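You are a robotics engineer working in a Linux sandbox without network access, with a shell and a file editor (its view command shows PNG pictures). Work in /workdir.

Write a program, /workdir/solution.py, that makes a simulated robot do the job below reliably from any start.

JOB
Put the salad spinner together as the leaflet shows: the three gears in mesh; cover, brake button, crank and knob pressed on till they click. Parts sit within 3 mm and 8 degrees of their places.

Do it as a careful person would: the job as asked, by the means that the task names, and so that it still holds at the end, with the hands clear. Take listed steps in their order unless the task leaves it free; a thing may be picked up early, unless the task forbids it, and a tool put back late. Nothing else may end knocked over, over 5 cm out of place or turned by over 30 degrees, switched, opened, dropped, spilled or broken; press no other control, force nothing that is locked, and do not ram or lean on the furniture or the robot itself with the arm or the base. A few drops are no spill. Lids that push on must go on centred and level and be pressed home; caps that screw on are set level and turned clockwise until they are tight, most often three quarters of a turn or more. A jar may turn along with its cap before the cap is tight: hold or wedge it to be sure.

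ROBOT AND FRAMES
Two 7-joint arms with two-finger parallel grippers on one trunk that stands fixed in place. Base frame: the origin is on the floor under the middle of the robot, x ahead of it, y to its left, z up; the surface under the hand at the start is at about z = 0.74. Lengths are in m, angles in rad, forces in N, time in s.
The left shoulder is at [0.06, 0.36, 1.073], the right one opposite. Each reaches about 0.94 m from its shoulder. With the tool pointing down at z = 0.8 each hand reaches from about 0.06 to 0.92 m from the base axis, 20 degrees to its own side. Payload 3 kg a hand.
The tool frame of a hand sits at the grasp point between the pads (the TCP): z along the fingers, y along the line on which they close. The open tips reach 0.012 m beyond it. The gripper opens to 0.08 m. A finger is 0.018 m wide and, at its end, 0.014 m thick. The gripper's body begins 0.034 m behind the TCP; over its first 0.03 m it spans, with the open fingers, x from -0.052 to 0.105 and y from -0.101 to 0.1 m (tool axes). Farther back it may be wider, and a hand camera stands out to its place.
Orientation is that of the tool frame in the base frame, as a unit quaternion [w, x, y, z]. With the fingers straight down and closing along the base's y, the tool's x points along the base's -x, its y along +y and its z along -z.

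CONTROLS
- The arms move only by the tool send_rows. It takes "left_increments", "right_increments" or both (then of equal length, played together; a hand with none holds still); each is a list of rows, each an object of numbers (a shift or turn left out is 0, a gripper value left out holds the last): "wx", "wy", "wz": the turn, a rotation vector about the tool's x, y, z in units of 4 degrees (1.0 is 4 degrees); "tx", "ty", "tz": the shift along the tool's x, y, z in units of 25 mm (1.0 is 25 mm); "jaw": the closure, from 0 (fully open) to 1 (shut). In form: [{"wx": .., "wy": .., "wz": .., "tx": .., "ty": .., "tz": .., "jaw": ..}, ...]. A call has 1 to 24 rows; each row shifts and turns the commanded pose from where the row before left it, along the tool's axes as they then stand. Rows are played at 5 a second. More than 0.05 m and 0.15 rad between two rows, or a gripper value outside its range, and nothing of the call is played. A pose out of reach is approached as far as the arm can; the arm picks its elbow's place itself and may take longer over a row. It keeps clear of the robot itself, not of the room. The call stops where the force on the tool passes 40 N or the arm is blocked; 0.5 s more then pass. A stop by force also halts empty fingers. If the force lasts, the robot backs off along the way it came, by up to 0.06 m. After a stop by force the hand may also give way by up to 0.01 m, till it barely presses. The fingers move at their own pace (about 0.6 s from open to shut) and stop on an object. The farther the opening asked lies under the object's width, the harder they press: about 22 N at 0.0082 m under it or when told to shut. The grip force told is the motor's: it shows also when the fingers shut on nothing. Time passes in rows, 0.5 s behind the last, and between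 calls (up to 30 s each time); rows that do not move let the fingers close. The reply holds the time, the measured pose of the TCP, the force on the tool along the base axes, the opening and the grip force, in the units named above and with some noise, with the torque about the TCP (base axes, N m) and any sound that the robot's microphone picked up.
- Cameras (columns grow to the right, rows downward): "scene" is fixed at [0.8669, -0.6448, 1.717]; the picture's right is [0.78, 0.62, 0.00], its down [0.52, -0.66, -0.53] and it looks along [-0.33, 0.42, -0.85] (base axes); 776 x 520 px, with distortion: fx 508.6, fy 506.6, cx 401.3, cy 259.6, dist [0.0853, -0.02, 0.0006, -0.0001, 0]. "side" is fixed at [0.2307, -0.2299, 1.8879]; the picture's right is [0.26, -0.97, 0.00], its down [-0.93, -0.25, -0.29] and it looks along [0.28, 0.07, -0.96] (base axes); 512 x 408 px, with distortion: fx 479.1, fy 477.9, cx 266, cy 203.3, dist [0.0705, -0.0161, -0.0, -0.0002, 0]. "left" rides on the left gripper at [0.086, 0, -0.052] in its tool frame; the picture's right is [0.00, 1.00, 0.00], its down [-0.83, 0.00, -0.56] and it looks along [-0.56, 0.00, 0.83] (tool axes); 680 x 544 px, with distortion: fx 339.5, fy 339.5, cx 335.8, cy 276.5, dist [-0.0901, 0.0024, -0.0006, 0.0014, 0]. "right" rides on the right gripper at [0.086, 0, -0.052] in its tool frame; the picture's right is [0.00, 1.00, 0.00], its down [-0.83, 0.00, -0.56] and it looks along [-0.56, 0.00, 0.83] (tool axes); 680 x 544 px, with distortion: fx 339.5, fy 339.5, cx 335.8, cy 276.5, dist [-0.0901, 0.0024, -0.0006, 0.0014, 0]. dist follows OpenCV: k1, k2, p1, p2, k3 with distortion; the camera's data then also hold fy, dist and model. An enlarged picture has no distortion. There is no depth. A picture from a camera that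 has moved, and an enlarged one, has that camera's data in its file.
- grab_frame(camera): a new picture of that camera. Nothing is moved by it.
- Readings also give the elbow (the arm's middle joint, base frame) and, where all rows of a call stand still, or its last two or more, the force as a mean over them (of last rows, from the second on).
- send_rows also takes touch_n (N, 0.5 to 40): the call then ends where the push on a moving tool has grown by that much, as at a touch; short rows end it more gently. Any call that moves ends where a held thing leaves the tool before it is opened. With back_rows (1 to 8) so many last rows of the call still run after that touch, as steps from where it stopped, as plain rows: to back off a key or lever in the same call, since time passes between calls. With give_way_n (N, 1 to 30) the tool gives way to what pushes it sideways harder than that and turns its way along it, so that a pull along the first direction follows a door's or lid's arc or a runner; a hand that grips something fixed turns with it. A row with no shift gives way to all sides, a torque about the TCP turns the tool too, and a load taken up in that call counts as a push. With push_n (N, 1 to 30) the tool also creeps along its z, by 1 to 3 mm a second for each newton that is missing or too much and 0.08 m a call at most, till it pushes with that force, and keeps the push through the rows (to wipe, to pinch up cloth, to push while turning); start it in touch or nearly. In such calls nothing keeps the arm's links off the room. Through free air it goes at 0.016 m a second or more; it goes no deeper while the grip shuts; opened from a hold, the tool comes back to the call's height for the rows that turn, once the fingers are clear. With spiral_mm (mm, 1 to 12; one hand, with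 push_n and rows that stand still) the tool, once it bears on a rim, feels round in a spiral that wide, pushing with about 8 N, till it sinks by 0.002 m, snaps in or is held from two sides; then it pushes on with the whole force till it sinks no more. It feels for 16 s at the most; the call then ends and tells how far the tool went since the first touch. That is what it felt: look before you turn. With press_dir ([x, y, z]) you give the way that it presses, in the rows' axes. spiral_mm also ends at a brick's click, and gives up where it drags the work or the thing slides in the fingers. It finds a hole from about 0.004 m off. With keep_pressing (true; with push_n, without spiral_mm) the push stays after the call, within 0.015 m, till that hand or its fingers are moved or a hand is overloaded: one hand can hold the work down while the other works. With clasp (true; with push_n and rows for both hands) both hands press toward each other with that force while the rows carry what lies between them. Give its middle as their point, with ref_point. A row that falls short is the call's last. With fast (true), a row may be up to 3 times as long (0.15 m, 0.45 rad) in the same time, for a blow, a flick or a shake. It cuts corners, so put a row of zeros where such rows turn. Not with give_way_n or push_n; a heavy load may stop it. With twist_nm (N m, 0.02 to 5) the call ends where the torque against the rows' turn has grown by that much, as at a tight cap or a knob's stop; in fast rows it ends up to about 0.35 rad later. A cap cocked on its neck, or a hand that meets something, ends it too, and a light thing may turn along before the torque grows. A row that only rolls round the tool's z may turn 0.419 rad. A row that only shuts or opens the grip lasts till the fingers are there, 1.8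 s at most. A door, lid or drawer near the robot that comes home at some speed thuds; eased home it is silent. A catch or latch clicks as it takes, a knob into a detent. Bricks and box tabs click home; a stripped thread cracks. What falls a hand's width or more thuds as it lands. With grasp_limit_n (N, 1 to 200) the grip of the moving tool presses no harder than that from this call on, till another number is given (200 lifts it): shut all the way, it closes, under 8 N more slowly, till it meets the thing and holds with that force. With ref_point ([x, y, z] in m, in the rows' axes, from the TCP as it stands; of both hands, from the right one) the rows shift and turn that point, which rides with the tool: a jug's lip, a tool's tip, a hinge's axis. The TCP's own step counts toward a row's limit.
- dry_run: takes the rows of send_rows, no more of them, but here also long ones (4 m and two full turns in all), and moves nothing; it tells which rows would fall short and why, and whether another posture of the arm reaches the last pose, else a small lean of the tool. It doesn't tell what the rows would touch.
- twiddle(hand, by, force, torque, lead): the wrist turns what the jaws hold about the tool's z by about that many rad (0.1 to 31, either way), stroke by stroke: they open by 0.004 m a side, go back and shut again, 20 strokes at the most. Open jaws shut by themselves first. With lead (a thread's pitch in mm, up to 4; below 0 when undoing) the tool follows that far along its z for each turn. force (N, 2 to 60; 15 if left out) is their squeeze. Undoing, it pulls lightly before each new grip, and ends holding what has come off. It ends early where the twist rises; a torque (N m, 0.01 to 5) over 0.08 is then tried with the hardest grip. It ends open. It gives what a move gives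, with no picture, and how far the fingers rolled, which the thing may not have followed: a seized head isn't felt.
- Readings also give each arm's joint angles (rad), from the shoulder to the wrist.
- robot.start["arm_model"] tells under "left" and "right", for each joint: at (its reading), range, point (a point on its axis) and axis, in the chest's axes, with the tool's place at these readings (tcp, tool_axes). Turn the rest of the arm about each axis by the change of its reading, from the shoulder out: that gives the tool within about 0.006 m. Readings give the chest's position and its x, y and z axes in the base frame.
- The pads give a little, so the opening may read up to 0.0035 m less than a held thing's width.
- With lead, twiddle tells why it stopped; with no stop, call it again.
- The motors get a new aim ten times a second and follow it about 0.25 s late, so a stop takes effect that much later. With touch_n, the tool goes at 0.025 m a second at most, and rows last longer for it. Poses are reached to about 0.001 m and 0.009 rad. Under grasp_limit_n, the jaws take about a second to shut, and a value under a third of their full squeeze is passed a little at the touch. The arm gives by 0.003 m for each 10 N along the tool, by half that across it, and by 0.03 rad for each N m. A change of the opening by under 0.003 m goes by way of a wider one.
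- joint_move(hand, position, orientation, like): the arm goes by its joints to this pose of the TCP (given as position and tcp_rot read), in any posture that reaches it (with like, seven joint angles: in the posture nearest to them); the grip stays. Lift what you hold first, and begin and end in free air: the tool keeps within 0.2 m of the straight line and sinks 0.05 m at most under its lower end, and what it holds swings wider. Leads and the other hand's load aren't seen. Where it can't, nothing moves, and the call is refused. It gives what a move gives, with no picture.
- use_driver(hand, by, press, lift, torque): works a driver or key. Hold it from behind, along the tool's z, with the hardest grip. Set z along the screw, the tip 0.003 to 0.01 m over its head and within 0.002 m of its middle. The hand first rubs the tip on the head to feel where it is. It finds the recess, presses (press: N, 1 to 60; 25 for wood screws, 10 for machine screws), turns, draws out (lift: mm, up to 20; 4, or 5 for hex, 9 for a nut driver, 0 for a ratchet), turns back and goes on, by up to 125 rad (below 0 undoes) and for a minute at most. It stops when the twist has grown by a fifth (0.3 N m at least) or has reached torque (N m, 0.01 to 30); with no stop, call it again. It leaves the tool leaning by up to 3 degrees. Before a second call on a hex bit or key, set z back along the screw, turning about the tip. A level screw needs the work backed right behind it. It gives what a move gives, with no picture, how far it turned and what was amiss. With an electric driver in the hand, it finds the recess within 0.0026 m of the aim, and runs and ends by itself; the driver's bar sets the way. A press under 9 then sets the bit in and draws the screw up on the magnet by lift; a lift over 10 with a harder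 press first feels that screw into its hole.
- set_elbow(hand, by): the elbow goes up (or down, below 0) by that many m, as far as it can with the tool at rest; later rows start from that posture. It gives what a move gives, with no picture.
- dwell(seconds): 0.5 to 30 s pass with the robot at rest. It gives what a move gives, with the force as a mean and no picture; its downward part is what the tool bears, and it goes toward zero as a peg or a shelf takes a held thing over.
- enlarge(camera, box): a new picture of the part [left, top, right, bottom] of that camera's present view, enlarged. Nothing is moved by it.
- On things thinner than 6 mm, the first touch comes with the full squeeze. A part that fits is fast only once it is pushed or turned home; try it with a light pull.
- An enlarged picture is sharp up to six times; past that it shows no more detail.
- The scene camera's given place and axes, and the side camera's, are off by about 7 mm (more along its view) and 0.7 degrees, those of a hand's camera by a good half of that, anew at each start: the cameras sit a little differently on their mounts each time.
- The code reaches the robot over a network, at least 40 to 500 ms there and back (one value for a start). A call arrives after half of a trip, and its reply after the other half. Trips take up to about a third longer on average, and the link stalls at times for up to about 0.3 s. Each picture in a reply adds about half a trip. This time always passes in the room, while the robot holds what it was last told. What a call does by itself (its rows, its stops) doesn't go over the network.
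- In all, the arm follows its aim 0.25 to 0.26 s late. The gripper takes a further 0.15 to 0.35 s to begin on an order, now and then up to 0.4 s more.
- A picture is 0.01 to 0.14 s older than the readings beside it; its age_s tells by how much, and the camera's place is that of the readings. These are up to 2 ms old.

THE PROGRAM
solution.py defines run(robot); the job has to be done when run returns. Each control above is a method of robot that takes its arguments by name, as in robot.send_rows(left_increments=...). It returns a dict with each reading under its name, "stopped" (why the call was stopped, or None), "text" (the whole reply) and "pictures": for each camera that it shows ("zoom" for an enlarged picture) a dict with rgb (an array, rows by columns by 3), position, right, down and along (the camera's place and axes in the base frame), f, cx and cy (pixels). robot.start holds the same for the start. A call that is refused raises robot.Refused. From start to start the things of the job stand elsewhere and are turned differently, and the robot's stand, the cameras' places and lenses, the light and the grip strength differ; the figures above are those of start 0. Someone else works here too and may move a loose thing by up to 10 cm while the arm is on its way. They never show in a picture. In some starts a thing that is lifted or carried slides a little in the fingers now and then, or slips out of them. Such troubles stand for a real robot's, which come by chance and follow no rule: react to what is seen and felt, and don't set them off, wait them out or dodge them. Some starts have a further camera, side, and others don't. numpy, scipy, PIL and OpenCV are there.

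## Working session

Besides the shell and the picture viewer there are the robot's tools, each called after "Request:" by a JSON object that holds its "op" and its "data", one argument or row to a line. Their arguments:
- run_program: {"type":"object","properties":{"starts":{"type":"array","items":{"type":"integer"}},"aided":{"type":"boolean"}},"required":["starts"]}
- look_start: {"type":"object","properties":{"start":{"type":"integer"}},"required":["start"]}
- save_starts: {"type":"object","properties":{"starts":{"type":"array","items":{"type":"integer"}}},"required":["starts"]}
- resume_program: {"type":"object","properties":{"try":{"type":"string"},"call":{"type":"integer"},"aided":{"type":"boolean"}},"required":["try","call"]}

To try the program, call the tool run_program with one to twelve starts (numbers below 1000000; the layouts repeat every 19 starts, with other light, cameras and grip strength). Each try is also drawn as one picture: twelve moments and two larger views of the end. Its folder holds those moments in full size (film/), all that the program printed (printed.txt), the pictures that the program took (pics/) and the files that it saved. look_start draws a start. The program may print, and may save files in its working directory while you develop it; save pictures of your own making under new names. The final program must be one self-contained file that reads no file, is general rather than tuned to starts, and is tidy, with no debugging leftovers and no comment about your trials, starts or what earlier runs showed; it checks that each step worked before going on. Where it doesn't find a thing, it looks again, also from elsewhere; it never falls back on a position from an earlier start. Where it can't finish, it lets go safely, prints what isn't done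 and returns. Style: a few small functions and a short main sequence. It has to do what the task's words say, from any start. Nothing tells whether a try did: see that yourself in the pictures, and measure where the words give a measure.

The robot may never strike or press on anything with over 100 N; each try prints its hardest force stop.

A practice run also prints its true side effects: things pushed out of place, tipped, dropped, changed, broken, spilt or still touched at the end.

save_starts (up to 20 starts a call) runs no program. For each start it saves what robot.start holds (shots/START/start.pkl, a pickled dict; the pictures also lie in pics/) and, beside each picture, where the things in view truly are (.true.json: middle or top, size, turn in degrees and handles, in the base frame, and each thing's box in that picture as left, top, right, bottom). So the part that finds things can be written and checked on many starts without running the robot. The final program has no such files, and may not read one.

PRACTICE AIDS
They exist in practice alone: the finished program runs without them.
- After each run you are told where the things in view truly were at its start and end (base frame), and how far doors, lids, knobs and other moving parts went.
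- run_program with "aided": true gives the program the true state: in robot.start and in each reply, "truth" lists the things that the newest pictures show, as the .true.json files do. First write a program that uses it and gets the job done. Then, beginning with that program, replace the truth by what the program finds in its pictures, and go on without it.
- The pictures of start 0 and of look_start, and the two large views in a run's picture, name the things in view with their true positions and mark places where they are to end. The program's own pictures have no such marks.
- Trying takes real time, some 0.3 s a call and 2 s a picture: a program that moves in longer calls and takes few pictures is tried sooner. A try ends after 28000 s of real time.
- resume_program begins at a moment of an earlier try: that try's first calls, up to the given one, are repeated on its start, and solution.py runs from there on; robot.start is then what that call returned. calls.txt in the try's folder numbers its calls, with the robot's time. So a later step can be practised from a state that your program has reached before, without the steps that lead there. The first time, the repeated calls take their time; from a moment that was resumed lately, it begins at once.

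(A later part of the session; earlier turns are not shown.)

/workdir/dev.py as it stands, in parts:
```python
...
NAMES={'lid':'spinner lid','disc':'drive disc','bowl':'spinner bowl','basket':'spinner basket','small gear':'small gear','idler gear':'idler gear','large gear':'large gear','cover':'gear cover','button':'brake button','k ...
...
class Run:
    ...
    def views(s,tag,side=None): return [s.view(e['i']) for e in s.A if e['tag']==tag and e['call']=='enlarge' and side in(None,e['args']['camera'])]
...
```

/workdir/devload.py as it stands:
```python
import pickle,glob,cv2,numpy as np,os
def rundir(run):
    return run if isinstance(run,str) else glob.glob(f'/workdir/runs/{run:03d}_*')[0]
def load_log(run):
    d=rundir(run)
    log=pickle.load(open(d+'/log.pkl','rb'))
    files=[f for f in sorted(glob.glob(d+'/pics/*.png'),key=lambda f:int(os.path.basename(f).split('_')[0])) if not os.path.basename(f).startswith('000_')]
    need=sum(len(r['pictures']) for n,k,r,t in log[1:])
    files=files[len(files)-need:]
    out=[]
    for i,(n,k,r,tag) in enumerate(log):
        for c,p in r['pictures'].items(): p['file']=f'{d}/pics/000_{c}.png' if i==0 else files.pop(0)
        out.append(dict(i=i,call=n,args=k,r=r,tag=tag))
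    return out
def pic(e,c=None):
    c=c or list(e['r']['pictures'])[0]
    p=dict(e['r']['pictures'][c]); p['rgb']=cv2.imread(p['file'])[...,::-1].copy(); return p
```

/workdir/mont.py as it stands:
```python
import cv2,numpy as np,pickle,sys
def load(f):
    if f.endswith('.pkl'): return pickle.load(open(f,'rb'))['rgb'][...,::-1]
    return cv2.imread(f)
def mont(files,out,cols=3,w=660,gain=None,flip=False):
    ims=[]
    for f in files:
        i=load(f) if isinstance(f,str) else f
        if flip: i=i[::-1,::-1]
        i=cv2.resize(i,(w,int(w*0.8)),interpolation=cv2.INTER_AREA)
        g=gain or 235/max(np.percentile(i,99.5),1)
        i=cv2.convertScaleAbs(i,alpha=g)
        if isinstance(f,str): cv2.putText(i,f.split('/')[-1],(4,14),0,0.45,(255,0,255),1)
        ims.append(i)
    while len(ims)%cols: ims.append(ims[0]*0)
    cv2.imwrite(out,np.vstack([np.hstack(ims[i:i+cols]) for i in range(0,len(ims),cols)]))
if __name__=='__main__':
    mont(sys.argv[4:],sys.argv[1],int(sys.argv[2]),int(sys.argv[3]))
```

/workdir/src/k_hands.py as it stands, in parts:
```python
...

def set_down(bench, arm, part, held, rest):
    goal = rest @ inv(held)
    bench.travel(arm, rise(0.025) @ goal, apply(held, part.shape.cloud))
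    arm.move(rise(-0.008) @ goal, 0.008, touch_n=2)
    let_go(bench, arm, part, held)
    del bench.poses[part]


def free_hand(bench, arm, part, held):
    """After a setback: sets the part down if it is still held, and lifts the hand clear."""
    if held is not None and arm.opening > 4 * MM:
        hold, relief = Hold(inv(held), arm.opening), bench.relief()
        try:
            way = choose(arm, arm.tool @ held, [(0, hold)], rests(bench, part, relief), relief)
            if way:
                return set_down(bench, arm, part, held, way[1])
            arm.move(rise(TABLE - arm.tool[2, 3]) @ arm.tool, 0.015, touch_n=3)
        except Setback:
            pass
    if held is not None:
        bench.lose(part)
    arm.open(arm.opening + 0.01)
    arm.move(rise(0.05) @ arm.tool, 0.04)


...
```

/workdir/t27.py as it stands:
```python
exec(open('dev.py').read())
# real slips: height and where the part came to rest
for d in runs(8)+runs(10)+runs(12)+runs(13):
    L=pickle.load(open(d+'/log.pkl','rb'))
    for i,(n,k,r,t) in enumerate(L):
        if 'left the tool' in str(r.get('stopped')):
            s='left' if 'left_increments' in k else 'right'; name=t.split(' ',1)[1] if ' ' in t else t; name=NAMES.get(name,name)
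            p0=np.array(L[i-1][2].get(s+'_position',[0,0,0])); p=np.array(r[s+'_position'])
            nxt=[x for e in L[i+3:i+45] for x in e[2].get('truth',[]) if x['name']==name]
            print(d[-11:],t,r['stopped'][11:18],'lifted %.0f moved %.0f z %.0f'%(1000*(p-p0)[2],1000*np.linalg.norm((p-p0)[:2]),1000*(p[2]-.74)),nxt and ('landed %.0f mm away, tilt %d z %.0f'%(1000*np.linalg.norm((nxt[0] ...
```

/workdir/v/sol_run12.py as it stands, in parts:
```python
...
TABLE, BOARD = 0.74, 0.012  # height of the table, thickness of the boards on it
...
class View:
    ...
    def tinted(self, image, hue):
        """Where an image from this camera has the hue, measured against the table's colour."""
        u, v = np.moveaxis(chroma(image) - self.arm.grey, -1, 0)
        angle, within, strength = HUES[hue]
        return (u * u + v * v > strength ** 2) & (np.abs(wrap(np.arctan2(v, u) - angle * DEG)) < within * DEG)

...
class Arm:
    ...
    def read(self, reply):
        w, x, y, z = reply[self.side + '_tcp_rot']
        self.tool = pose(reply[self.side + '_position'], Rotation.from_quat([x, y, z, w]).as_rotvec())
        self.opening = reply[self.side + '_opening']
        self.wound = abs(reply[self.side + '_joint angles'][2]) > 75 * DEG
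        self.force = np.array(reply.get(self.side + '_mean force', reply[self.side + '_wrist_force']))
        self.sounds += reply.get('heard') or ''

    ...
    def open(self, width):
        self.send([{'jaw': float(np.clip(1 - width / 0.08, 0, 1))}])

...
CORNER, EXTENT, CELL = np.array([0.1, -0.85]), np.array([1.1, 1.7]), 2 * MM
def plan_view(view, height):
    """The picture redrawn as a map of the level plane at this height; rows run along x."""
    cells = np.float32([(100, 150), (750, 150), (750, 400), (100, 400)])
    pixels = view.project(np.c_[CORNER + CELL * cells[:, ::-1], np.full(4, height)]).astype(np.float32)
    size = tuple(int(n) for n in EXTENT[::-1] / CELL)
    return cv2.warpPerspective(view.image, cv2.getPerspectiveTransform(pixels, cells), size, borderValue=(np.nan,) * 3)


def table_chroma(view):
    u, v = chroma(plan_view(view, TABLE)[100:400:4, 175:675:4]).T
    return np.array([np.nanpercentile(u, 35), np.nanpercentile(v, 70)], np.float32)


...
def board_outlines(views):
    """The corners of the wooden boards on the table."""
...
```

```bash
cd /workdir && cat > t28.py <<'E'
exec(open('dev.py').read())
# outside moves: things that changed place while not being the subject of handling
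for d in sum((runs(int(a)) for a in sys.argv[1:]),[]):
    L=pickle.load(open(d+'/log.pkl','rb')); last={}; handled={}
    for i,(n,k,r,t) in enumerate(L):
        if t and t.split(' ')[0] in('insert','set_down','press','let_go','free_hand'):
            nm=t.split(' ',1)[1]; handled[NAMES.get(nm,nm)]=i
        for x in r.get('truth',[]):
            key=x['name']+(str(x['centre'][1]>0) if 'board' in x['name'] else '')
            if key in last and np.linalg.norm(np.subtract(x['centre'],last[key][1])[:2])>.015 and handled.get(key,-1)<last[key][0]-3:
                print(d[-11:],key,'calls',last[key][0],'-',i,'t %.0f-%.0f'%(last[key][2],r.get('clock',0)),'by',np.round(1000*np.subtract(x['centre'],last[key][1])),[L[j][3] for j in (last[key][0],i)])
            last[key]=i,x['centre'],r.get('clock',0)
E
python3 t28.py 8 10 12 13; python3 t27.py
```

```text
/008_start0 spinner lid calls 465 - 466 t 0-860 by [  9. -20.   3.] ['choose', 'set_down knob']
/008_start0 small gear calls 465 - 466 t 0-860 by [ -4. -72. -22.] ['choose', 'set_down knob']
/008_start0 idler gear calls 465 - 466 t 0-860 by [ 11. -18.  -1.] ['choose', 'set_down knob']
/008_start0 large gear calls 465 - 466 t 0-860 by [ 18. -29. -21.] ['choose', 'set_down knob']
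/008_start0 gear cover calls 465 - 466 t 0-860 by [ 14. -24.  -8.] ['choose', 'set_down knob']
/008_start0 brake button calls 465 - 466 t 0-860 by [ -6. -26.  23.] ['choose', 'set_down knob']
/008_start0 spinner crank calls 465 - 466 t 0-860 by [ 12. -41. -31.] ['choose', 'set_down knob']
/008_start3 spinner lid calls 184 - 185 t 0-364 by [-80. -13.   0.] ['choose', 'pick lid']
/008_start3 drive disc calls 508 - 509 t 0-908 by [-20. -19. -11.] ['choose', 'set_down knob']
/008_start3 spinner lid calls 508 - 509 t 0-908 by [-77. -63. -30.] ['choose', 'set_down knob']
/008_start3 small gear calls 508 - 509 t 0-908 by [-109.  -98.  -89.] ['choose', 'set_down knob']
/008_start3 idler gear calls 508 - 509 t 0-908 by [-86. -70. -42.] ['choose', 'set_down knob']
/008_start3 large gear calls 508 - 509 t 0-908 by [-90. -64. -74.] ['choose', 'set_down knob']
/008_start3 gear cover calls 508 - 509 t 0-908 by [-86. -64. -55.] ['choose', 'set_down knob']
/008_start3 brake button calls 508 - 509 t 0-908 by [-76. -82.  11.] ['choose', 'set_down knob']
/008_start3 spinner crank calls 508 - 509 t 0-908 by [-98. -72. -86.] ['choose', 'set_down knob']
/008_start6 idler gear calls 253 - 254 t 478-481 by [-19. -96.   0.] ['pick idler gear', 'pick idler gear']
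/008_start6 drive disc calls 513 - 514 t 0-900 by [-24. -13. -10.] ['choose', 'set_down knob']
/008_start6 spinner lid calls 513 - 514 t 0-900 by [-99. -57. -40.] ['choose', 'set_down knob']
/008_start6 small gear calls 513 - 514 t 0-900 by [-103.  -95. -114.] ['choose', 'set_down knob']
/008_start6 idler gear calls 513 - 514 t 0-900 by [-107.  -75.  -51.] ['choose', 'set_down knob']
/008_start6 large gear calls 513 - 514 t 0-900 by [-124.  -64.  -93.] ['choose', 'set_down knob']
/008_start6 gear cover calls 513 - 514 t 0-900 by [-115.  -63.  -67.] ['choose', 'set_down knob']
/008_start6 brake button calls 513 - 514 t 0-900 by [-83. -74.   5.] ['choose', 'set_down knob']
/008_start6 spinner crank calls 513 - 514 t 0-900 by [-131.  -77. -110.] ['choose', 'set_down knob']
010_start10 spinner knob calls 538 - 539 t 966-970 by [-18.  -8.   0.] ['main', 'main']
010_start10 spinner knob calls 551 - 552 t 991-994 by [-13. -15.   0.] ['main', 'main']
010_start10 spinner knob calls 562 - 563 t 1013-1016 by [ -6. -18.  -1.] ['main', 'main']
010_start10 spinner knob calls 575 - 576 t 1037-1041 by [  2. -21.   0.] ['main', 'main']
010_start10 spinner knob calls 585 - 586 t 1058-1062 by [ 12. -17.   0.] ['main', 'main']
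010_start10 spinner knob calls 596 - 597 t 1081-1085 by [15. -9.  1.] ['main', 'main']
010_start10 spinner knob calls 607 - 608 t 1104-1107 by [20. -2.  0.] ['main', 'main']
010_start10 spinner knob calls 618 - 619 t 1126-1130 by [17.  7.  1.] ['main', 'main']
010_start10 spinner knob calls 628 - 629 t 1147-1150 by [13. 15.  0.] ['main', 'main']
010_start10 spinner knob calls 638 - 639 t 1168-1172 by [ 6. 18.  2.] ['main', 'main']
010_start10 spinner knob calls 649 - 650 t 1190-1194 by [-4. 19.  0.] ['main', 'main']
010_start10 spinner knob calls 660 - 661 t 1213-1216 by [-12.  17.   1.] ['main', 'main']
010_start11 spinner knob calls 648 - 649 t 1139-1143 by [-12. -14.   0.] ['main', 'main']
010_start11 spinner knob calls 661 - 662 t 1164-1168 by [ -7. -18.   0.] ['main', 'main']
010_start11 spinner knob calls 671 - 672 t 1186-1190 by [  3. -18.   0.] ['main', 'main']
010_start11 spinner knob calls 682 - 683 t 1210-1214 by [ 10. -17.   0.] ['main', 'main']
010_start11 spinner knob calls 692 - 693 t 1232-1235 by [ 16. -11.   0.] ['main', 'main']
010_start11 spinner knob calls 704 - 705 t 1256-1260 by [20. -2.  1.] ['main', 'main']
010_start11 spinner knob calls 715 - 716 t 1280-1284 by [19.  5.  0.] ['main', 'main']
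010_start11 spinner knob calls 728 - 729 t 1306-1310 by [16. 11.  1.] ['main', 'main']
010_start11 spinner knob calls 741 - 742 t 1331-1335 by [11. 17.  1.] ['main', 'main']
010_start11 spinner knob calls 751 - 752 t 1353-1357 by [ 4. 18.  0.] ['main', 'main']
010_start11 spinner knob calls 761 - 762 t 1375-1379 by [-4. 19.  0.] ['main', 'main']
010_start11 spinner knob calls 771 - 772 t 1397-1401 by [-12.  17.   1.] ['main', 'main']
010_start12 spinner knob calls 470 - 471 t 847-851 by [-20.  -3.   1.] ['main', 'main']
010_start12 spinner knob calls 480 - 481 t 868-871 by [-14. -10.   0.] ['main', 'main']
010_start12 spinner knob calls 491 - 492 t 889-893 by [ -9. -18.   0.] ['main', 'main']
010_start12 spinner knob calls 504 - 505 t 913-917 by [ -1. -19.  -1.] ['main', 'main']
010_start12 spinner knob calls 514 - 515 t 933-937 by [  7. -18.   1.] ['main', 'main']
010_start12 spinner knob calls 524 - 525 t 954-957 by [ 15. -12.   0.] ['main', 'main']
010_start12 spinner knob calls 534 - 535 t 974-978 by [18. -7.  0.] ['main', 'main']
010_start12 spinner knob calls 545 - 546 t 997-1000 by [20.  2.  1.] ['main', 'main']
010_start12 spinner knob calls 558 - 559 t 1021-1024 by [15. 10.  2.] ['main', 'main']
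010_start12 spinner knob calls 569 - 570 t 1042-1046 by [10. 15.  0.] ['main', 'main']
010_start12 spinner knob calls 580 - 581 t 1065-1068 by [ 3. 20.  0.] ['main', 'main']
010_start12 spinner knob calls 590 - 591 t 1086-1089 by [-6. 19.  0.] ['main', 'main']
010_start18 spinner lid calls 283 - 284 t 528-531 by [-72.  -5.   0.] ['pick lid', 'pick lid']
010_start18 spinner knob calls 617 - 618 t 1100-1104 by [-16.  -8.   0.] ['main', 'main']
010_start18 spinner knob calls 628 - 629 t 1122-1126 by [-10. -14.   0.] ['main', 'main']
010_start18 spinner knob calls 639 - 640 t 1145-1149 by [ -5. -20.   0.] ['main', 'main']
010_start18 spinner knob calls 650 - 651 t 1168-1172 by [  4. -19.   1.] ['main', 'main']
010_start18 spinner knob calls 660 - 661 t 1190-1194 by [ 11. -17.   0.] ['main', 'main']
010_start18 spinner knob calls 673 - 674 t 1215-1219 by [ 16. -11.   0.] ['main', 'main']
010_start18 spinner knob calls 683 - 684 t 1237-1241 by [17. -2.  2.] ['main', 'main']
010_start18 spinner knob calls 693 - 694 t 1259-1262 by [19.  6.  0.] ['main', 'main']
010_start18 spinner knob calls 703 - 704 t 1280-1284 by [13. 13.  0.] ['main', 'main']
010_start18 spinner knob calls 713 - 714 t 1302-1306 by [ 8. 18.  0.] ['main', 'main']
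010_start18 spinner knob calls 724 - 725 t 1325-1328 by [-1. 21.  1.] ['main', 'main']
010_start18 spinner knob calls 736 - 737 t 1348-1352 by [-11.  16.   0.] ['main', 'main']
/010_start2 drive disc calls 139 - 140 t 254-258 by [-26.  45.   0.] ['pick disc', 'pick disc']
/010_start2 prep boardFalse calls 208 - 208 t 377-377 by [ 108.    8. -325.] ['pick lid', 'pick lid']
/010_start2 prep boardFalse calls 208 - 209 t 377-378 by [-108.   -8.  325.] ['pick lid', 'pick lid']
/010_start2 prep boardFalse calls 209 - 209 t 378-378 by [ 108.    8. -325.] ['pick lid', 'pick lid']
/010_start2 prep boardFalse calls 209 - 210 t 378-381 by [-108.   -8.  325.] ['pick lid', 'pick lid']
/010_start2 prep boardFalse calls 210 - 210 t 381-381 by [ 108.    8. -325.] ['pick lid', 'pick lid']
/010_start2 prep boardFalse calls 210 - 211 t 381-0 by [-108.   -8.  325.] ['pick lid', 'pick lid']
/010_start2 prep boardFalse calls 211 - 211 t 0-0 by [ 108.    8. -325.] ['pick lid', 'pick lid']
/010_start2 prep boardFalse calls 211 - 212 t 0-383 by [-108.   -8.  325.] ['pick lid', 'pick lid']
/010_start2 prep boardFalse calls 212 - 212 t 383-383 by [ 108.    8. -325.] ['pick lid', 'pick lid']
/010_start2 prep boardFalse calls 212 - 213 t 383-384 by [-108.   -8.  325.] ['pick lid', 'pick lid']
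/010_start2 prep boardFalse calls 213 - 213 t 384-384 by [ 108.    8. -325.] ['pick lid', 'pick lid']
/010_start2 prep boardFalse calls 213 - 214 t 384-385 by [-108.   -8.  325.] ['pick lid', 'pick lid']
/010_start2 prep boardFalse calls 214 - 214 t 385-385 by [ 108.    8. -325.] ['pick lid', 'pick lid']
/010_start2 prep boardFalse calls 214 - 215 t 385-386 by [-108.   -8.  325.] ['pick lid', 'pick lid']
/010_start2 prep boardFalse calls 215 - 215 t 386-386 by [ 108.    8. -325.] ['pick lid', 'pick lid']
/010_start2 prep boardFalse calls 215 - 216 t 386-387 by [-108.   -8.  325.] ['pick lid', 'pick lid']
/010_start2 prep boardFalse calls 216 - 216 t 387-387 by [ 108.    8. -325.] ['pick lid', 'pick lid']
/010_start2 prep boardFalse calls 216 - 217 t 387-390 by [-108.   -8.  325.] ['pick lid', 'pick lid']
/010_start2 prep boardFalse calls 217 - 217 t 390-390 by [ 108.    8. -325.] ['pick lid', 'pick lid']
/010_start2 prep boardFalse calls 217 - 218 t 390-392 by [-108.   -8.  325.] ['pick lid', 'pick lid']
/010_start2 prep boardFalse calls 218 - 218 t 392-392 by [ 108.    8. -325.] ['pick lid', 'pick lid']
/010_start2 prep boardFalse calls 218 - 219 t 392-393 by [-108.   -8.  325.] ['pick lid', 'pick lid']
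/010_start2 prep boardFalse calls 219 - 219 t 393-393 by [ 108.    8. -325.] ['pick lid', 'pick lid']
/010_start2 prep boardFalse calls 219 - 220 t 393-396 by [-108.   -8.  325.] ['pick lid', 'insert lid']
/010_start2 prep boardFalse calls 382 - 382 t 681-681 by [ 108.    8. -325.] ['pick cover', 'pick cover']
/010_start2 prep boardFalse calls 382 - 383 t 681-682 by [-108.   -8.  325.] ['pick cover', 'pick cover']
/010_start2 prep boardFalse calls 383 - 383 t 682-682 by [ 108.    8. -325.] ['pick cover', 'pick cover']
/010_start2 prep boardFalse calls 383 - 384 t 682-684 by [-108.   -8.  325.] ['pick cover', 'pick cover']
/010_start2 prep boardFalse calls 384 - 384 t 684-684 by [ 108.    8. -325.] ['pick cover', 'pick cover']
/010_start2 prep boardFalse calls 384 - 385 t 684-0 by [-108.   -8.  325.] ['pick cover', 'pick cover']
/010_start2 prep boardFalse calls 385 - 385 t 0-0 by [ 108.    8. -325.] ['pick cover', 'pick cover']
/010_start2 prep boardFalse calls 385 - 386 t 0-686 by [-108.   -8.  325.] ['pick cover', 'pick cover']
/010_start2 prep boardFalse calls 386 - 386 t 686-686 by [ 108.    8. -325.] ['pick cover', 'pick cover']
/010_start2 prep boardFalse calls 386 - 387 t 686-687 by [-108.   -8.  325.] ['pick cover', 'pick cover']
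/010_start2 prep boardFalse calls 387 - 387 t 687-687 by [ 108.    8. -325.] ['pick cover', 'pick cover']
/010_start2 prep boardFalse calls 387 - 388 t 687-688 by [-108.   -8.  325.] ['pick cover', 'pick cover']
/010_start2 prep boardFalse calls 388 - 388 t 688-688 by [ 108.    8. -325.] ['pick cover', 'pick cover']
/010_start2 prep boardFalse calls 388 - 389 t 688-690 by [-108.   -8.  325.] ['pick cover', 'pick cover']
/010_start2 prep boardFalse calls 389 - 389 t 690-690 by [ 108.    8. -325.] ['pick cover', 'pick cover']
/010_start2 prep boardFalse calls 389 - 390 t 690-691 by [-108.   -8.  325.] ['pick cover', 'pick cover']
/010_start2 prep boardFalse calls 390 - 390 t 691-691 by [ 108.    8. -325.] ['pick cover', 'pick cover']
/010_start2 prep boardFalse calls 390 - 391 t 691-693 by [-108.   -8.  325.] ['pick cover', 'pick cover']
/010_start2 prep boardFalse calls 391 - 391 t 693-693 by [ 108.    8. -325.] ['pick cover', 'pick cover']
/010_start2 prep boardFalse calls 391 - 392 t 693-694 by [-108.   -8.  325.] ['pick cover', 'pick cover']
/010_start2 prep boardFalse calls 392 - 392 t 694-694 by [ 108.    8. -325.] ['pick cover', 'pick cover']
/010_start2 prep boardFalse calls 392 - 393 t 694-696 by [-108.   -8.  325.] ['pick cover', 'pick cover']
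/010_start2 prep boardFalse calls 393 - 393 t 696-696 by [ 108.    8. -325.] ['pick cover', 'pick cover']
/010_start2 prep boardFalse calls 393 - 394 t 696-700 by [-108.   -8.  325.] ['pick cover', 'insert cover']
/010_start2 prep boardFalse calls 424 - 424 t 756-756 by [ 108.    8. -325.] ['pick brake button', 'pick brake button']
/010_start2 prep boardFalse calls 424 - 425 t 756-0 by [-108.   -8.  325.] ['pick brake button', 'pick brake button']
/010_start2 prep boardFalse calls 425 - 425 t 0-0 by [ 108.    8. -325.] ['pick brake button', 'pick brake button']
/010_start2 prep boardFalse calls 425 - 426 t 0-758 by [-108.   -8.  325.] ['pick brake button', 'pick brake button']
/010_start2 prep boardFalse calls 426 - 426 t 758-758 by [ 108.    8. -325.] ['pick brake button', 'pick brake button']
/010_start2 prep boardFalse calls 426 - 427 t 758-759 by [-108.   -8.  325.] ['pick brake button', 'pick brake button']
/010_start2 prep boardFalse calls 427 - 427 t 759-759 by [ 108.    8. -325.] ['pick brake button', 'pick brake button']
/010_start2 prep boardFalse calls 427 - 428 t 759-760 by [-108.   -8.  325.] ['pick brake button', 'pick brake button']
/010_start2 prep boardFalse calls 428 - 428 t 760-760 by [ 108.    8. -325.] ['pick brake button', 'pick brake button']
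/010_start2 prep boardFalse calls 428 - 429 t 760-762 by [-108.   -8.  325.] ['pick brake button', 'pick brake button']
/010_start2 prep boardFalse calls 429 - 429 t 762-762 by [ 108.    8. -325.] ['pick brake button', 'pick brake button']
/010_start2 prep boardFalse calls 429 - 430 t 762-763 by [-108.   -8.  325.] ['pick brake button', 'pick brake button']
/010_start2 prep boardFalse calls 430 - 430 t 763-763 by [ 108.    8. -325.] ['pick brake button', 'pick brake button']
/010_start2 prep boardFalse calls 430 - 431 t 763-765 by [-108.   -8.  325.] ['pick brake button', 'pick brake button']
/010_start2 prep boardFalse calls 431 - 431 t 765-765 by [ 108.    8. -325.] ['pick brake button', 'pick brake button']
/010_start2 prep boardFalse calls 431 - 432 t 765-766 by [-108.   -8.  325.] ['pick brake button', 'pick brake button']
/010_start2 prep boardFalse calls 432 - 432 t 766-766 by [ 108.    8. -325.] ['pick brake button', 'pick brake button']
/010_start2 prep boardFalse calls 432 - 433 t 766-768 by [-108.   -8.  325.] ['pick brake button', 'pick brake button']
/010_start2 prep boardFalse calls 433 - 433 t 768-768 by [ 108.    8. -325.] ['pick brake button', 'pick brake button']
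/010_start2 prep boardFalse calls 433 - 434 t 768-771 by [-108.   -8.  325.] ['pick brake button', 'insert brake button']
/010_start2 prep boardFalse calls 492 - 492 t 868-868 by [ 108.    8. -325.] ['pick knob', 'pick knob']
/010_start2 prep boardFalse calls 492 - 493 t 868-0 by [-108.   -8.  325.] ['pick knob', 'pick knob']
/010_start2 prep boardFalse calls 493 - 493 t 0-0 by [ 108.    8. -325.] ['pick knob', 'pick knob']
/010_start2 prep boardFalse calls 493 - 494 t 0-870 by [-108.   -8.  325.] ['pick knob', 'pick knob']
/010_start2 prep boardFalse calls 494 - 494 t 870-870 by [ 108.    8. -325.] ['pick knob', 'pick knob']
/010_start2 prep boardFalse calls 494 - 495 t 870-871 by [-108.   -8.  325.] ['pick knob', 'pick knob']
/010_start2 prep boardFalse calls 495 - 495 t 871-871 by [ 108.    8. -325.] ['pick knob', 'pick knob']
/010_start2 prep boardFalse calls 495 - 496 t 871-872 by [-108.   -8.  325.] ['pick knob', 'pick knob']
< truncated lines 152-169 >
...lls 591 - 592 t 1057-1060 by [ 13. -13.   2.] ['main', 'main']
/010_start2 spinner knob calls 603 - 604 t 1080-1084 by [17. -7.  0.] ['main', 'main']
/010_start2 spinner knob calls 615 - 616 t 1104-1108 by [21.  3.  0.] ['main', 'main']
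/010_start2 spinner knob calls 626 - 627 t 1128-1131 by [16. 10.  1.] ['main', 'main']
/010_start2 spinner knob calls 637 - 638 t 1151-1154 by [12. 16.  0.] ['main', 'main']
/010_start2 spinner knob calls 650 - 651 t 1177-1180 by [ 3. 18.  0.] ['main', 'main']
/010_start2 spinner knob calls 663 - 664 t 1202-1206 by [-4. 18.  0.] ['main', 'main']
/010_start8 idler gear calls 244 - 245 t 494-497 by [-25.  94.   0.] ['pick idler gear', 'pick idler gear']
/010_start8 spinner knob calls 599 - 600 t 1146-1150 by [-16. -12.   0.] ['main', 'main']
/010_start8 spinner knob calls 610 - 611 t 1170-1173 by [ -8. -18.   1.] ['main', 'main']
/010_start8 spinner knob calls 622 - 623 t 1195-1198 by [  0. -20.   0.] ['main', 'main']
/010_start8 spinner knob calls 634 - 635 t 1220-1224 by [  8. -16.   0.] ['main', 'main']
/010_start8 spinner knob calls 644 - 645 t 1242-1246 by [ 14. -11.   0.] ['main', 'main']
/010_start8 spinner knob calls 656 - 657 t 1269-1273 by [19. -3.  1.] ['main', 'main']
/010_start8 spinner knob calls 668 - 669 t 1294-1298 by [17.  5.  1.] ['main', 'main']
/010_start8 spinner knob calls 678 - 679 t 1318-1322 by [15. 14.  1.] ['main', 'main']
/010_start8 spinner knob calls 689 - 690 t 1342-1346 by [ 9. 19.  0.] ['main', 'main']
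/010_start8 spinner knob calls 702 - 703 t 1368-1372 by [ 1. 20.  0.] ['main', 'main']
/010_start8 spinner knob calls 713 - 714 t 1393-1397 by [-8. 17.  0.] ['main', 'main']
/010_start8 spinner knob calls 726 - 727 t 1420-1423 by [-14.  11.   0.] ['main', 'main']
/010_start9 gear cover calls 478 - 479 t 802-806 by [-46. -82.  -8.] ['pick cover', 'pick cover']
/010_start9 spinner knob calls 647 - 648 t 1076-1080 by [-18.   0.   1.] ['main', 'main']
/010_start9 spinner knob calls 657 - 658 t 1096-1100 by [-18.  -8.   0.] ['main', 'main']
/010_start9 spinner knob calls 667 - 668 t 1117-1121 by [-12. -18.   0.] ['main', 'main']
/010_start9 spinner knob calls 677 - 678 t 1138-1142 by [ -4. -20.   0.] ['main', 'main']
/010_start9 spinner knob calls 688 - 689 t 1160-1163 by [  2. -19.   0.] ['main', 'main']
/010_start9 spinner knob calls 698 - 699 t 1180-1184 by [ 10. -16.   0.] ['main', 'main']
/010_start9 spinner knob calls 708 - 709 t 1201-1205 by [ 18. -10.   1.] ['main', 'main']
/010_start9 spinner knob calls 718 - 719 t 1222-1225 by [20. -2.  0.] ['main', 'main']
/010_start9 spinner knob calls 728 - 729 t 1242-1246 by [17.  6.  1.] ['main', 'main']
/010_start9 spinner knob calls 741 - 742 t 1266-1269 by [13. 14.  1.] ['main', 'main']
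/010_start9 spinner knob calls 754 - 755 t 1290-1293 by [ 6. 18.  1.] ['main', 'main']
/010_start9 spinner knob calls 764 - 765 t 1310-1313 by [-2. 20.  0.] ['main', 'main']
012_start14 large gear calls 257 - 258 t 432-435 by [-15.  62.   0.] ['pick large gear', 'pick large gear']
012_start17 gear cover calls 184 - 185 t 360-365 by [-80.  11.   0.] ['pick lid', 'pick lid']
012_start20 brake button calls 337 - 338 t 650-653 by [61. 40. -1.] ['pick brake button', 'pick brake button']
012_start28 spinner basket calls 165 - 166 t 349-352 by [ -6. -29.   0.] ['pick basket', 'pick basket']
/013_start0 small gear calls 122 - 123 t 241-244 by [110. -95. 112.] ['pick small gear', 'main']
/013_start0 small gear calls 124 - 125 t 246-247 by [-142.   54. -101.] ['main', 'main']
/013_start0 idler gear calls 164 - 165 t 327-332 by [70. 87. 56.] ['pick idler gear', 'main']
/013_start0 idler gear calls 166 - 167 t 334-335 by [-17.  -4. -54.] ['main', 'main']
/013_start0 large gear calls 188 - 189 t 380-384 by [46.  1. 72.] ['pick large gear', 'main']
/013_start0 large gear calls 189 - 190 t 384-386 by [ 16.   6. -72.] ['main', 'main']
/013_start0 brake button calls 249 - 250 t 507-510 by [  3. 140.  61.] ['pick brake button', 'main']
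/013_start0 brake button calls 250 - 251 t 510-512 by [ 32. -98. -60.] ['main', 'main']
/013_start0 brake button calls 251 - 252 t 512-515 by [ 17. -37.  -1.] ['main', 'main']
/013_start0 spinner crank calls 340 - 341 t 687-692 by [ 125. -302.   90.] ['pick crank', 'main']
/013_start0 spinner crank calls 341 - 342 t 692-694 by [  9. -16.   4.] ['main', 'main']
/013_start0 spinner crank calls 342 - 343 t 694-695 by [  4.  18. -85.] ['main', 'main']
/013_start0 spinner knob calls 417 - 418 t 850-854 by [-42. 136.  61.] ['pick knob', 'main']
/013_start0 spinner knob calls 420 - 421 t 856-858 by [ -8.  57. -59.] ['main', 'main']
/013_start1 spinner bowl calls 62 - 63 t 0-117 by [76. -4.  0.] ['find large gear', 'find large gear']
/013_start1 small gear calls 119 - 120 t 236-239 by [ 82. -80. 117.] ['pick small gear', 'main']
/013_start1 small gear calls 120 - 121 t 239-240 by [ -75.   26. -117.] ['main', 'main']
/013_start1 idler gear calls 157 - 158 t 300-305 by [  97. -153.   82.] ['pick idler gear', 'main']
/013_start1 idler gear calls 158 - 159 t 305-306 by [-28.  10. -78.] ['main', 'main']
/013_start1 large gear calls 198 - 199 t 377-382 by [123. 150.  90.] ['pick large gear', 'main']
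/013_start1 large gear calls 199 - 200 t 382-383 by [-53.  17. -78.] ['main', 'main']
/013_start1 gear cover calls 235 - 236 t 447-451 by [-200.  113.   86.] ['pick cover', 'main']
/013_start1 gear cover calls 236 - 237 t 451-453 by [-32. -57. -84.] ['main', 'main']
/013_start1 brake button calls 236 - 237 t 451-453 by [  1. -19.  -1.] ['main', 'main']
/013_start1 spinner crank calls 334 - 335 t 646-650 by [125. -78.  67.] ['pick crank', 'main']
/013_start1 spinner crank calls 335 - 336 t 650-652 by [-54.   6. -55.] ['main', 'main']
/013_start1 spinner knob calls 373 - 374 t 718-721 by [119.  34.  72.] ['pick knob', 'main']
/013_start1 spinner knob calls 374 - 375 t 721-722 by [-63. -42. -60.] ['main', 'main']
013_start13 small gear calls 118 - 119 t 236-240 by [168.  26.  84.] ['pick small gear', 'main']
013_start13 small gear calls 119 - 120 t 240-241 by [-22.   8. -73.] ['main', 'main']
013_start13 idler gear calls 202 - 203 t 418-422 by [ -70. -129.   64.] ['pick idler gear', 'main']
013_start13 idler gear calls 203 - 204 t 422-424 by [-89.  68. -74.] ['main', 'main']
013_start13 large gear calls 297 - 298 t 614-618 by [  89. -101.  102.] ['pick large gear', 'main']
013_start13 large gear calls 298 - 299 t 618-619 by [ -48.   19. -102.] ['main', 'main']
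013_start13 brake button calls 362 - 363 t 743-746 by [67. 41. 60.] ['pick brake button', 'main']
013_start13 brake button calls 378 - 379 t 767-768 by [  3. -21. -60.] ['main', 'main']
013_start13 spinner crank calls 398 - 399 t 810-814 by [ 36. 121.  54.] ['pick crank', 'main']
013_start13 spinner crank calls 399 - 400 t 814-816 by [ -4. -49. -57.] ['main', 'main']
013_start13 spinner knob calls 416 - 417 t 844-848 by [-165.   67.   78.] ['pick knob', 'main']
013_start13 spinner knob calls 417 - 418 t 848-849 by [ 63.  27. -71.] ['main', 'main']
013_start15 small gear calls 122 - 123 t 226-231 by [126.  26.  77.] ['pick small gear', 'main']
013_start15 small gear calls 130 - 131 t 240-241 by [-43.  -4. -64.] ['main', 'main']
013_start15 idler gear calls 150 - 151 t 281-284 by [ 87. -80.  71.] ['pick idler gear', 'main']
013_start15 idler gear calls 152 - 153 t 286-287 by [-52.  19. -64.] ['main', 'main']
013_start15 large gear calls 223 - 224 t 438-442 by [156. 270. 104.] ['pick large gear', 'main']
013_start15 large gear calls 224 - 225 t 442-443 by [-32.   1. -83.] ['main', 'main']
013_start15 brake button calls 250 - 251 t 496-499 by [120.  66.  82.] ['pick brake button', 'main']
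013_start15 brake button calls 251 - 252 t 499-500 by [-190.  -45.  -82.] ['main', 'main']
013_start15 brake button calls 252 - 253 t 500-503 by [-437.  255. -740.] ['main', 'main']
013_start15 brake button calls 253 - 254 t 503-504 by [-29.  45.   0.] ['main', 'main']
013_start15 spinner crank calls 293 - 294 t 581-585 by [107. -89. 127.] ['pick crank', 'main']
013_start15 spinner crank calls 294 - 295 t 585-586 by [-121.   27. -119.] ['main', 'main']
013_start15 spinner crank calls 295 - 296 t 586-588 by [-26. -28. -20.] ['main', 'main']
013_start15 large gear calls 338 - 339 t 709-710 by [27. 18. -4.] ['set_down crank', 'let_go crank']
/013_start3 small gear calls 128 - 129 t 253-257 by [  74. -178.   91.] ['pick small gear', 'main']
/013_start3 small gear calls 129 - 130 t 257-258 by [-141.   97.  -85.] ['main', 'main']
/013_start3 idler gear calls 220 - 221 t 446-450 by [ 153. -186.  116.] ['pick idler gear', 'main']
/013_start3 large gear calls 259 - 260 t 521-525 by [44. 77. 53.] ['pick large gear', 'main']
/013_start3 large gear calls 260 - 261 t 525-527 by [-16.  -8. -53.] ['main', 'main']
/013_start3 gear cover calls 278 - 279 t 557-561 by [-139.   38.   88.] ['pick cover', 'main']
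/013_start3 gear cover calls 279 - 280 t 561-562 by [-59. -30. -88.] ['main', 'main']
/013_start3 brake button calls 316 - 317 t 622-625 by [-213.  -59.  103.] ['pick brake button', 'main']
/013_start3 brake button calls 317 - 318 t 625-626 by [104.  38. -80.] ['main', 'main']
/013_start3 spinner crank calls 356 - 357 t 694-697 by [154. 246.  84.] ['pick crank', 'main']
/013_start3 small gear calls 357 - 358 t 697-698 by [-23.  24.   0.] ['main', 'main']
/013_start3 spinner crank calls 357 - 358 t 697-698 by [-20.  16. -72.] ['main', 'main']
/013_start3 spinner knob calls 375 - 376 t 730-734 by [ -2. 141.  78.] ['pick knob', 'main']
/013_start3 spinner knob calls 376 - 377 t 734-735 by [ 44.  13. -67.] ['main', 'main']
/013_start4 spinner bowl calls 91 - 92 t 0-189 by [-74.   9.   0.] ['find cover', 'find cover']
/013_start4 small gear calls 123 - 124 t 240-244 by [131.  14.  65.] ['pick small gear', 'main']
/013_start4 small gear calls 124 - 125 t 244-246 by [-15.  -6. -54.] ['main', 'main']
/013_start4 large gear calls 174 - 175 t 344-348 by [ 112. -189.  116.] ['pick large gear', 'main']
/013_start4 large gear calls 175 - 176 t 348-350 by [ -16.    8. -104.] ['main', 'main']
/013_start4 gear cover calls 214 - 215 t 417-421 by [-97. 215.  86.] ['pick cover', 'main']
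/013_start4 gear cover calls 217 - 218 t 424-425 by [-35. -16. -46.] ['main', 'main']
/013_start4 brake button calls 254 - 255 t 488-491 by [84. 70. 98.] ['pick brake button', 'main']
/013_start4 brake button calls 255 - 256 t 491-492 by [ -60. -116.  -86.] ['main', 'main']
/013_start4 brake button calls 256 - 257 t 492-495 by [ -27. -323. -749.] ['main', 'main']
/013_start4 brake button calls 257 - 258 t 495-496 by [17. -9. -3.] ['main', 'main']
/013_start4 spinner crank calls 311 - 312 t 612-615 by [ 124. -148.  112.] ['pick crank', 'main']
/013_start4 spinner crank calls 312 - 313 t 615-616 by [ -33. -140.  -99.] ['main', 'main']
/013_start4 spinner bowl calls 350 - 351 t 698-703 by [17. 37.  0.] ['pick crank', 'set_down crank']
/013_start6 small gear calls 120 - 121 t 219-224 by [-193. -208.   98.] ['pick small gear', 'main']
/013_start6 small gear calls 123 - 124 t 227-228 by [-128.   49.  -74.] ['main', 'main']
/013_start6 small gear calls 124 - 125 t 228-231 by [ -98.  415. -740.] ['main', 'main']
/013_start6 small gear calls 125 - 126 t 231-232 by [ 75. 175.   0.] ['main', 'main']
/013_start6 small gear calls 126 - 127 t 232-235 by [ 51. 120.   0.] ['main', 'survey']
/013_start6 idler gear calls 205 - 206 t 438-441 by [ 97. 180.  79.] ['pick idler gear', 'main']
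/013_start6 large gear calls 227 - 228 t 485-489 by [ 96. -34.  74.] ['pick large gear', 'main']
/013_start6 large gear calls 228 - 229 t 489-490 by [-44.  17. -74.] ['main', 'main']
/013_start6 gear cover calls 265 - 266 t 557-561 by [-87. 157.  60.] ['pick cover', 'main']
/013_start6 gear cover calls 267 - 268 t 563-564 by [-86.   5. -57.] ['main', 'main']
/013_start6 brake button calls 304 - 305 t 628-632 by [-174.   54.   83.] ['pick brake button', 'main']
/013_start6 brake button calls 305 - 306 t 632-633 by [ 49. -15. -83.] ['main', 'main']
/013_start6 spinner knob calls 495 - 496 t 1009-1013 by [  12. -154.   52.] ['pick knob', 'main']
/013_start6 spinner knob calls 536 - 537 t 1098-1100 by [18.  6. -4.] ['pick knob', 'pick knob']
/013_start7 small gear calls 119 - 120 t 263-267 by [181. -11. 105.] ['pick small gear', 'main']
/013_start7 small gear calls 121 - 122 t 268-270 by [-19.   7. -80.] ['main', 'main']
/013_start7 idler gear calls 221 - 222 t 478-483 by [81. 41. 57.] ['pick idler gear', 'main']
/013_start7 large gear calls 242 - 243 t 526-530 by [ 128. -263.   67.] ['pick large gear', 'main']
/013_start7 large gear calls 243 - 244 t 530-531 by [-39.  -8. -55.] ['main', 'main']
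/013_start7 gear cover calls 280 - 281 t 598-602 by [  5. 230.  86.] ['pick cover', 'main']
/013_start7 gear cover calls 283 - 284 t 605-607 by [-24.  -1. -28.] ['main', 'main']
/013_start7 brake button calls 322 - 323 t 709-714 by [ 191. -106.  118.] ['pick brake button', 'main']
/013_start7 brake button calls 323 - 324 t 714-715 by [ 253.  -19. -111.] ['main', 'main']
/013_start7 brake button calls 324 - 325 t 715-718 by [320. 146.  -8.] ['main', 'main']
/013_start7 spinner crank calls 384 - 385 t 851-856 by [73. 31. 92.] ['pick crank', 'main']
/013_start7 spinner crank calls 386 - 387 t 858-859 by [-48. -57. -55.] ['main', 'main']
/013_start7 spinner knob calls 423 - 424 t 924-928 by [-74.  72.  73.] ['pick knob', 'main']
/013_start7 spinner knob calls 425 - 426 t 930-931 by [  1. -91. -69.] ['main', 'main']
/013_start7 spinner knob calls 426 - 427 t 931-934 by [-697. -409. -727.] ['main', 'main']
/013_start7 spinner knob calls 427 - 428 t 934-935 by [-373. -160.  -25.] ['main', 'main']
/008_start0 set_down knob row 11  lifted 888 moved 607 z 148 landed 219 mm away, tilt 23 z 141
010_start18 insert disc row 9 ( lifted 95 moved 24 z 135 landed 24 mm away, tilt 0 z 35
010_start18 insert disc row 8 ( lifted 78 moved 1 z 118 landed 3 mm away, tilt 0 z 35
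010_start18 insert cover row 23  lifted 113 moved 265 z 164 landed 67 mm away, tilt 0 z 31
/010_start2 insert idler gear row 9 ( lifted 38 moved 64 z 53 landed 86 mm away, tilt 0 z 5
/010_start8 insert cover row 11  lifted 34 moved 69 z 84 landed 65 mm away, tilt 7 z 27
/010_start8 insert crank row 13  lifted 105 moved 51 z 130 landed 43 mm away, tilt 0 z 25
012_start15 insert lid row 9 ( lifted 89 moved 3 z 124 landed 3 mm away, tilt 0 z 28
012_start17 insert idler gear row 13  lifted 125 moved 191 z 149 landed 254 mm away, tilt 123 z 14
012_start28 insert cover row 15  lifted 145 moved 301 z 195 landed 168 mm away, tilt 0 z 31
012_start29 insert disc row 8 ( lifted 77 moved 3 z 117 landed 2 mm away, tilt 0 z 35
/013_start0 set_down crank row 10  lifted 73 moved 103 z 102 landed 109 mm away, tilt 0 z 25
013_start13 set_down small gear row 24  lifted 23 moved 201 z 51 landed 2392 mm away, tilt 90 z -727
/013_start6 set_down brake button row 9 ( lifted -46 moved 1 z 57 landed 8 mm away, tilt 51 z 10
```

```bash
cd /workdir && cat > t29.py <<'E'
exec(open('dev.py').read())
ims=[]
for d in sys.argv[1:]:
    R=Run('runs/'+d); vs=R.views('survey')[:6]
    for k,a in R.arms.items(): a.grey=np.median([table_chroma(v) for v in vs if v.arm is a],axis=0)
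    plans=[plan_view(v,TABLE+BOARD) for v in vs]
    votes=sum(v.tinted(p,'wood')-0.5*np.isfinite(p[...,0]) for v,p in zip(vs,plans))
    im=np.nanmedian(plans,axis=0); im=np.nan_to_num(np.exp(im)-20).clip(0,255).astype(np.uint8)[...,::-1].copy()
    wood=cv2.morphologyEx(np.uint8(votes>0),cv2.MORPH_OPEN,np.ones((9,9)))
    im2=im.copy(); im2[wood>0]=(0,0,255)
    for b in board_outlines(vs): cv2.polylines(im2,[np.int32((b-CORNER)[:,::-1]/CELL)],True,(0,255,0),2)
    ims.append(np.hstack([im,im2])[80:430])
cv2.imwrite('v/a.png',np.vstack(ims))
E
python3 t29.py 013_start6 012_start28 2>&1 | tail -3
```

```text
/workdir/t29.py:8: RuntimeWarning: All-NaN slice encountered
  im=np.nanmedian(plans,axis=0); im=np.nan_to_num(np.exp(im)-20).clip(0,255).astype(np.uint8)[...,::-1].copy()
```

View /workdir/v/a.png

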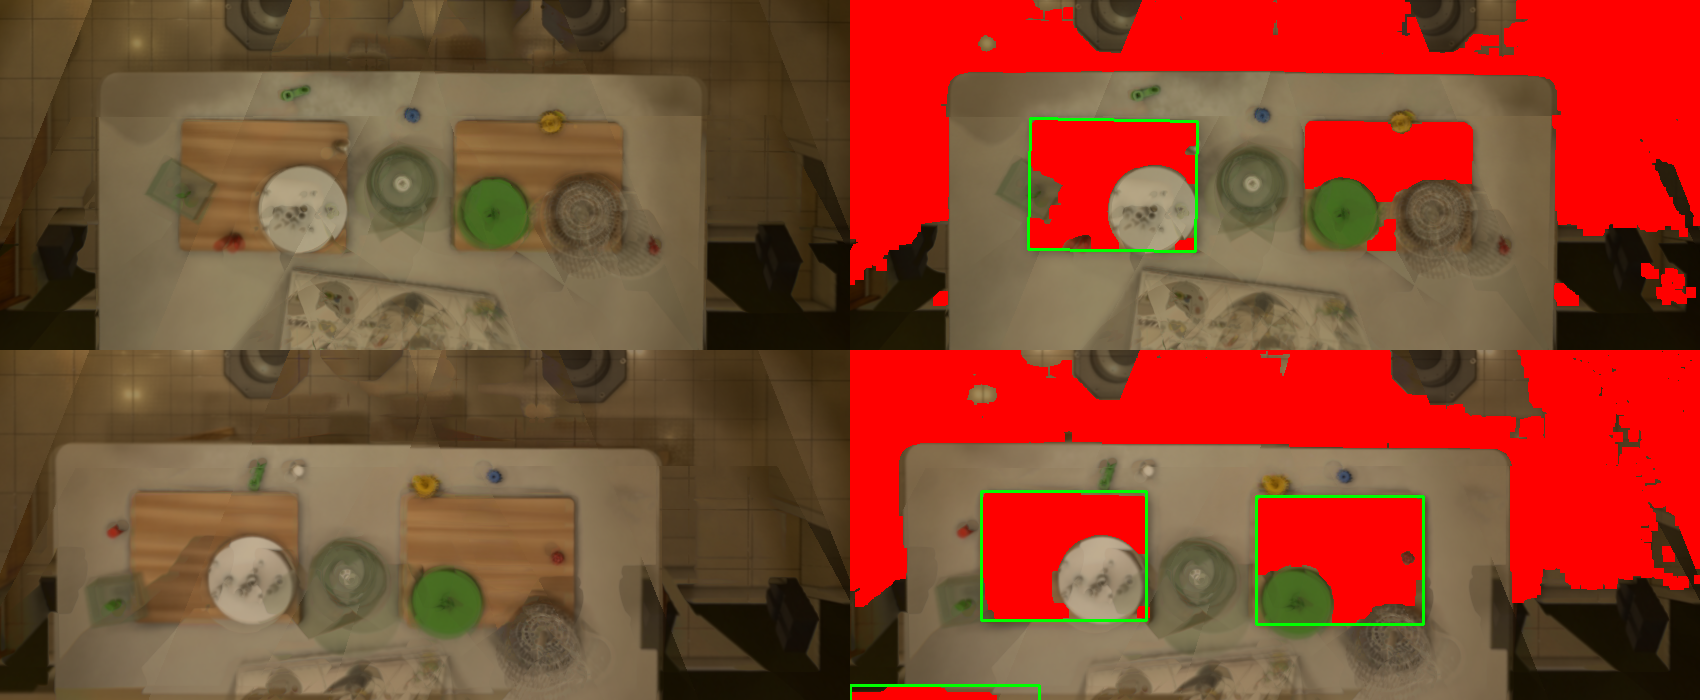

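```bash
cd /workdir && python3 - <<'E'
import glob,json
for k in range(19):
    s=set()
    for f in glob.glob(f'shots/{k}/**/*.true.json',recursive=True):
        j=json.load(open(f)); j=j['things'] if isinstance(j,dict) and 'things' in j else j
        for t in j:
            if 'board' in t['name']: s.add((tuple(t['centre'][:2]),t['yaw'],tuple(t.get('size',[]))))
    print(k,sorted(s))
E
```

```text
0 [((0.587, -0.37), -91.0, (0.336, 0.262, 0.012)), ((0.59, 0.179), -91.0, (0.336, 0.262, 0.012))]
1 [((0.584, -0.271), -90.0, (0.336, 0.262, 0.012)), ((0.584, 0.281), -90.0, (0.336, 0.262, 0.012))]
2 [((0.48, 0.187), -87.0, (0.336, 0.262, 0.012)), ((0.484, -0.371), -90.0, (0.336, 0.262, 0.012))]
3 [((0.533, -0.316), -90.0, (0.336, 0.262, 0.012)), ((0.534, 0.231), -90.0, (0.336, 0.262, 0.012))]
4 [((0.634, -0.371), -90.0, (0.336, 0.262, 0.012)), ((0.634, 0.181), -90.0, (0.336, 0.262, 0.012))]
5 [((0.573, -0.388), -91.0, (0.336, 0.262, 0.012)), ((0.584, 0.181), -90.0, (0.336, 0.262, 0.012))]
6 [((0.634, 0.231), -90.0, (0.336, 0.262, 0.012)), ((0.635, -0.322), -91.0, (0.336, 0.262, 0.012))]
7 [((0.576, -0.321), -90.0, (0.336, 0.262, 0.012)), ((0.588, 0.245), -90.0, (0.336, 0.262, 0.012))]
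8 [((0.684, -0.321), -90.0, (0.336, 0.262, 0.012)), ((0.684, 0.231), -90.0, (0.336, 0.262, 0.012))]
9 [((0.684, -0.421), -90.0, (0.336, 0.262, 0.012)), ((0.684, 0.131), -90.0, (0.336, 0.262, 0.012))]
10 [((0.634, -0.271), -90.0, (0.336, 0.262, 0.012)), ((0.634, 0.281), -90.0, (0.336, 0.262, 0.012))]
11 [((0.684, -0.321), -90.0, (0.336, 0.262, 0.012)), ((0.695, 0.236), -93.0, (0.336, 0.262, 0.012))]
12 [((0.472, 0.263), -92.0, (0.336, 0.262, 0.012)), ((0.48, -0.322), -89.0, (0.336, 0.262, 0.012))]
13 [((0.674, -0.287), -91.0, (0.336, 0.262, 0.012)), ((0.7, 0.277), -88.0, (0.336, 0.262, 0.012))]
14 [((0.534, -0.421), -90.0, (0.336, 0.262, 0.012)), ((0.534, 0.131), -90.0, (0.336, 0.262, 0.012))]
15 [((0.584, -0.421), -90.0, (0.336, 0.262, 0.012)), ((0.584, 0.131), -90.0, (0.336, 0.262, 0.012))]
16 [((0.672, 0.341), -87.0, (0.336, 0.262, 0.012)), ((0.68, -0.223), -94.0, (0.336, 0.262, 0.012))]
17 [((0.634, -0.171), -90.0, (0.336, 0.262, 0.012)), ((0.634, 0.381), -90.0, (0.336, 0.262, 0.012))]
18 [((0.528, 0.186), -91.0, (0.336, 0.262, 0.012)), ((0.534, -0.371), -90.0, (0.336, 0.262, 0.012))]
```

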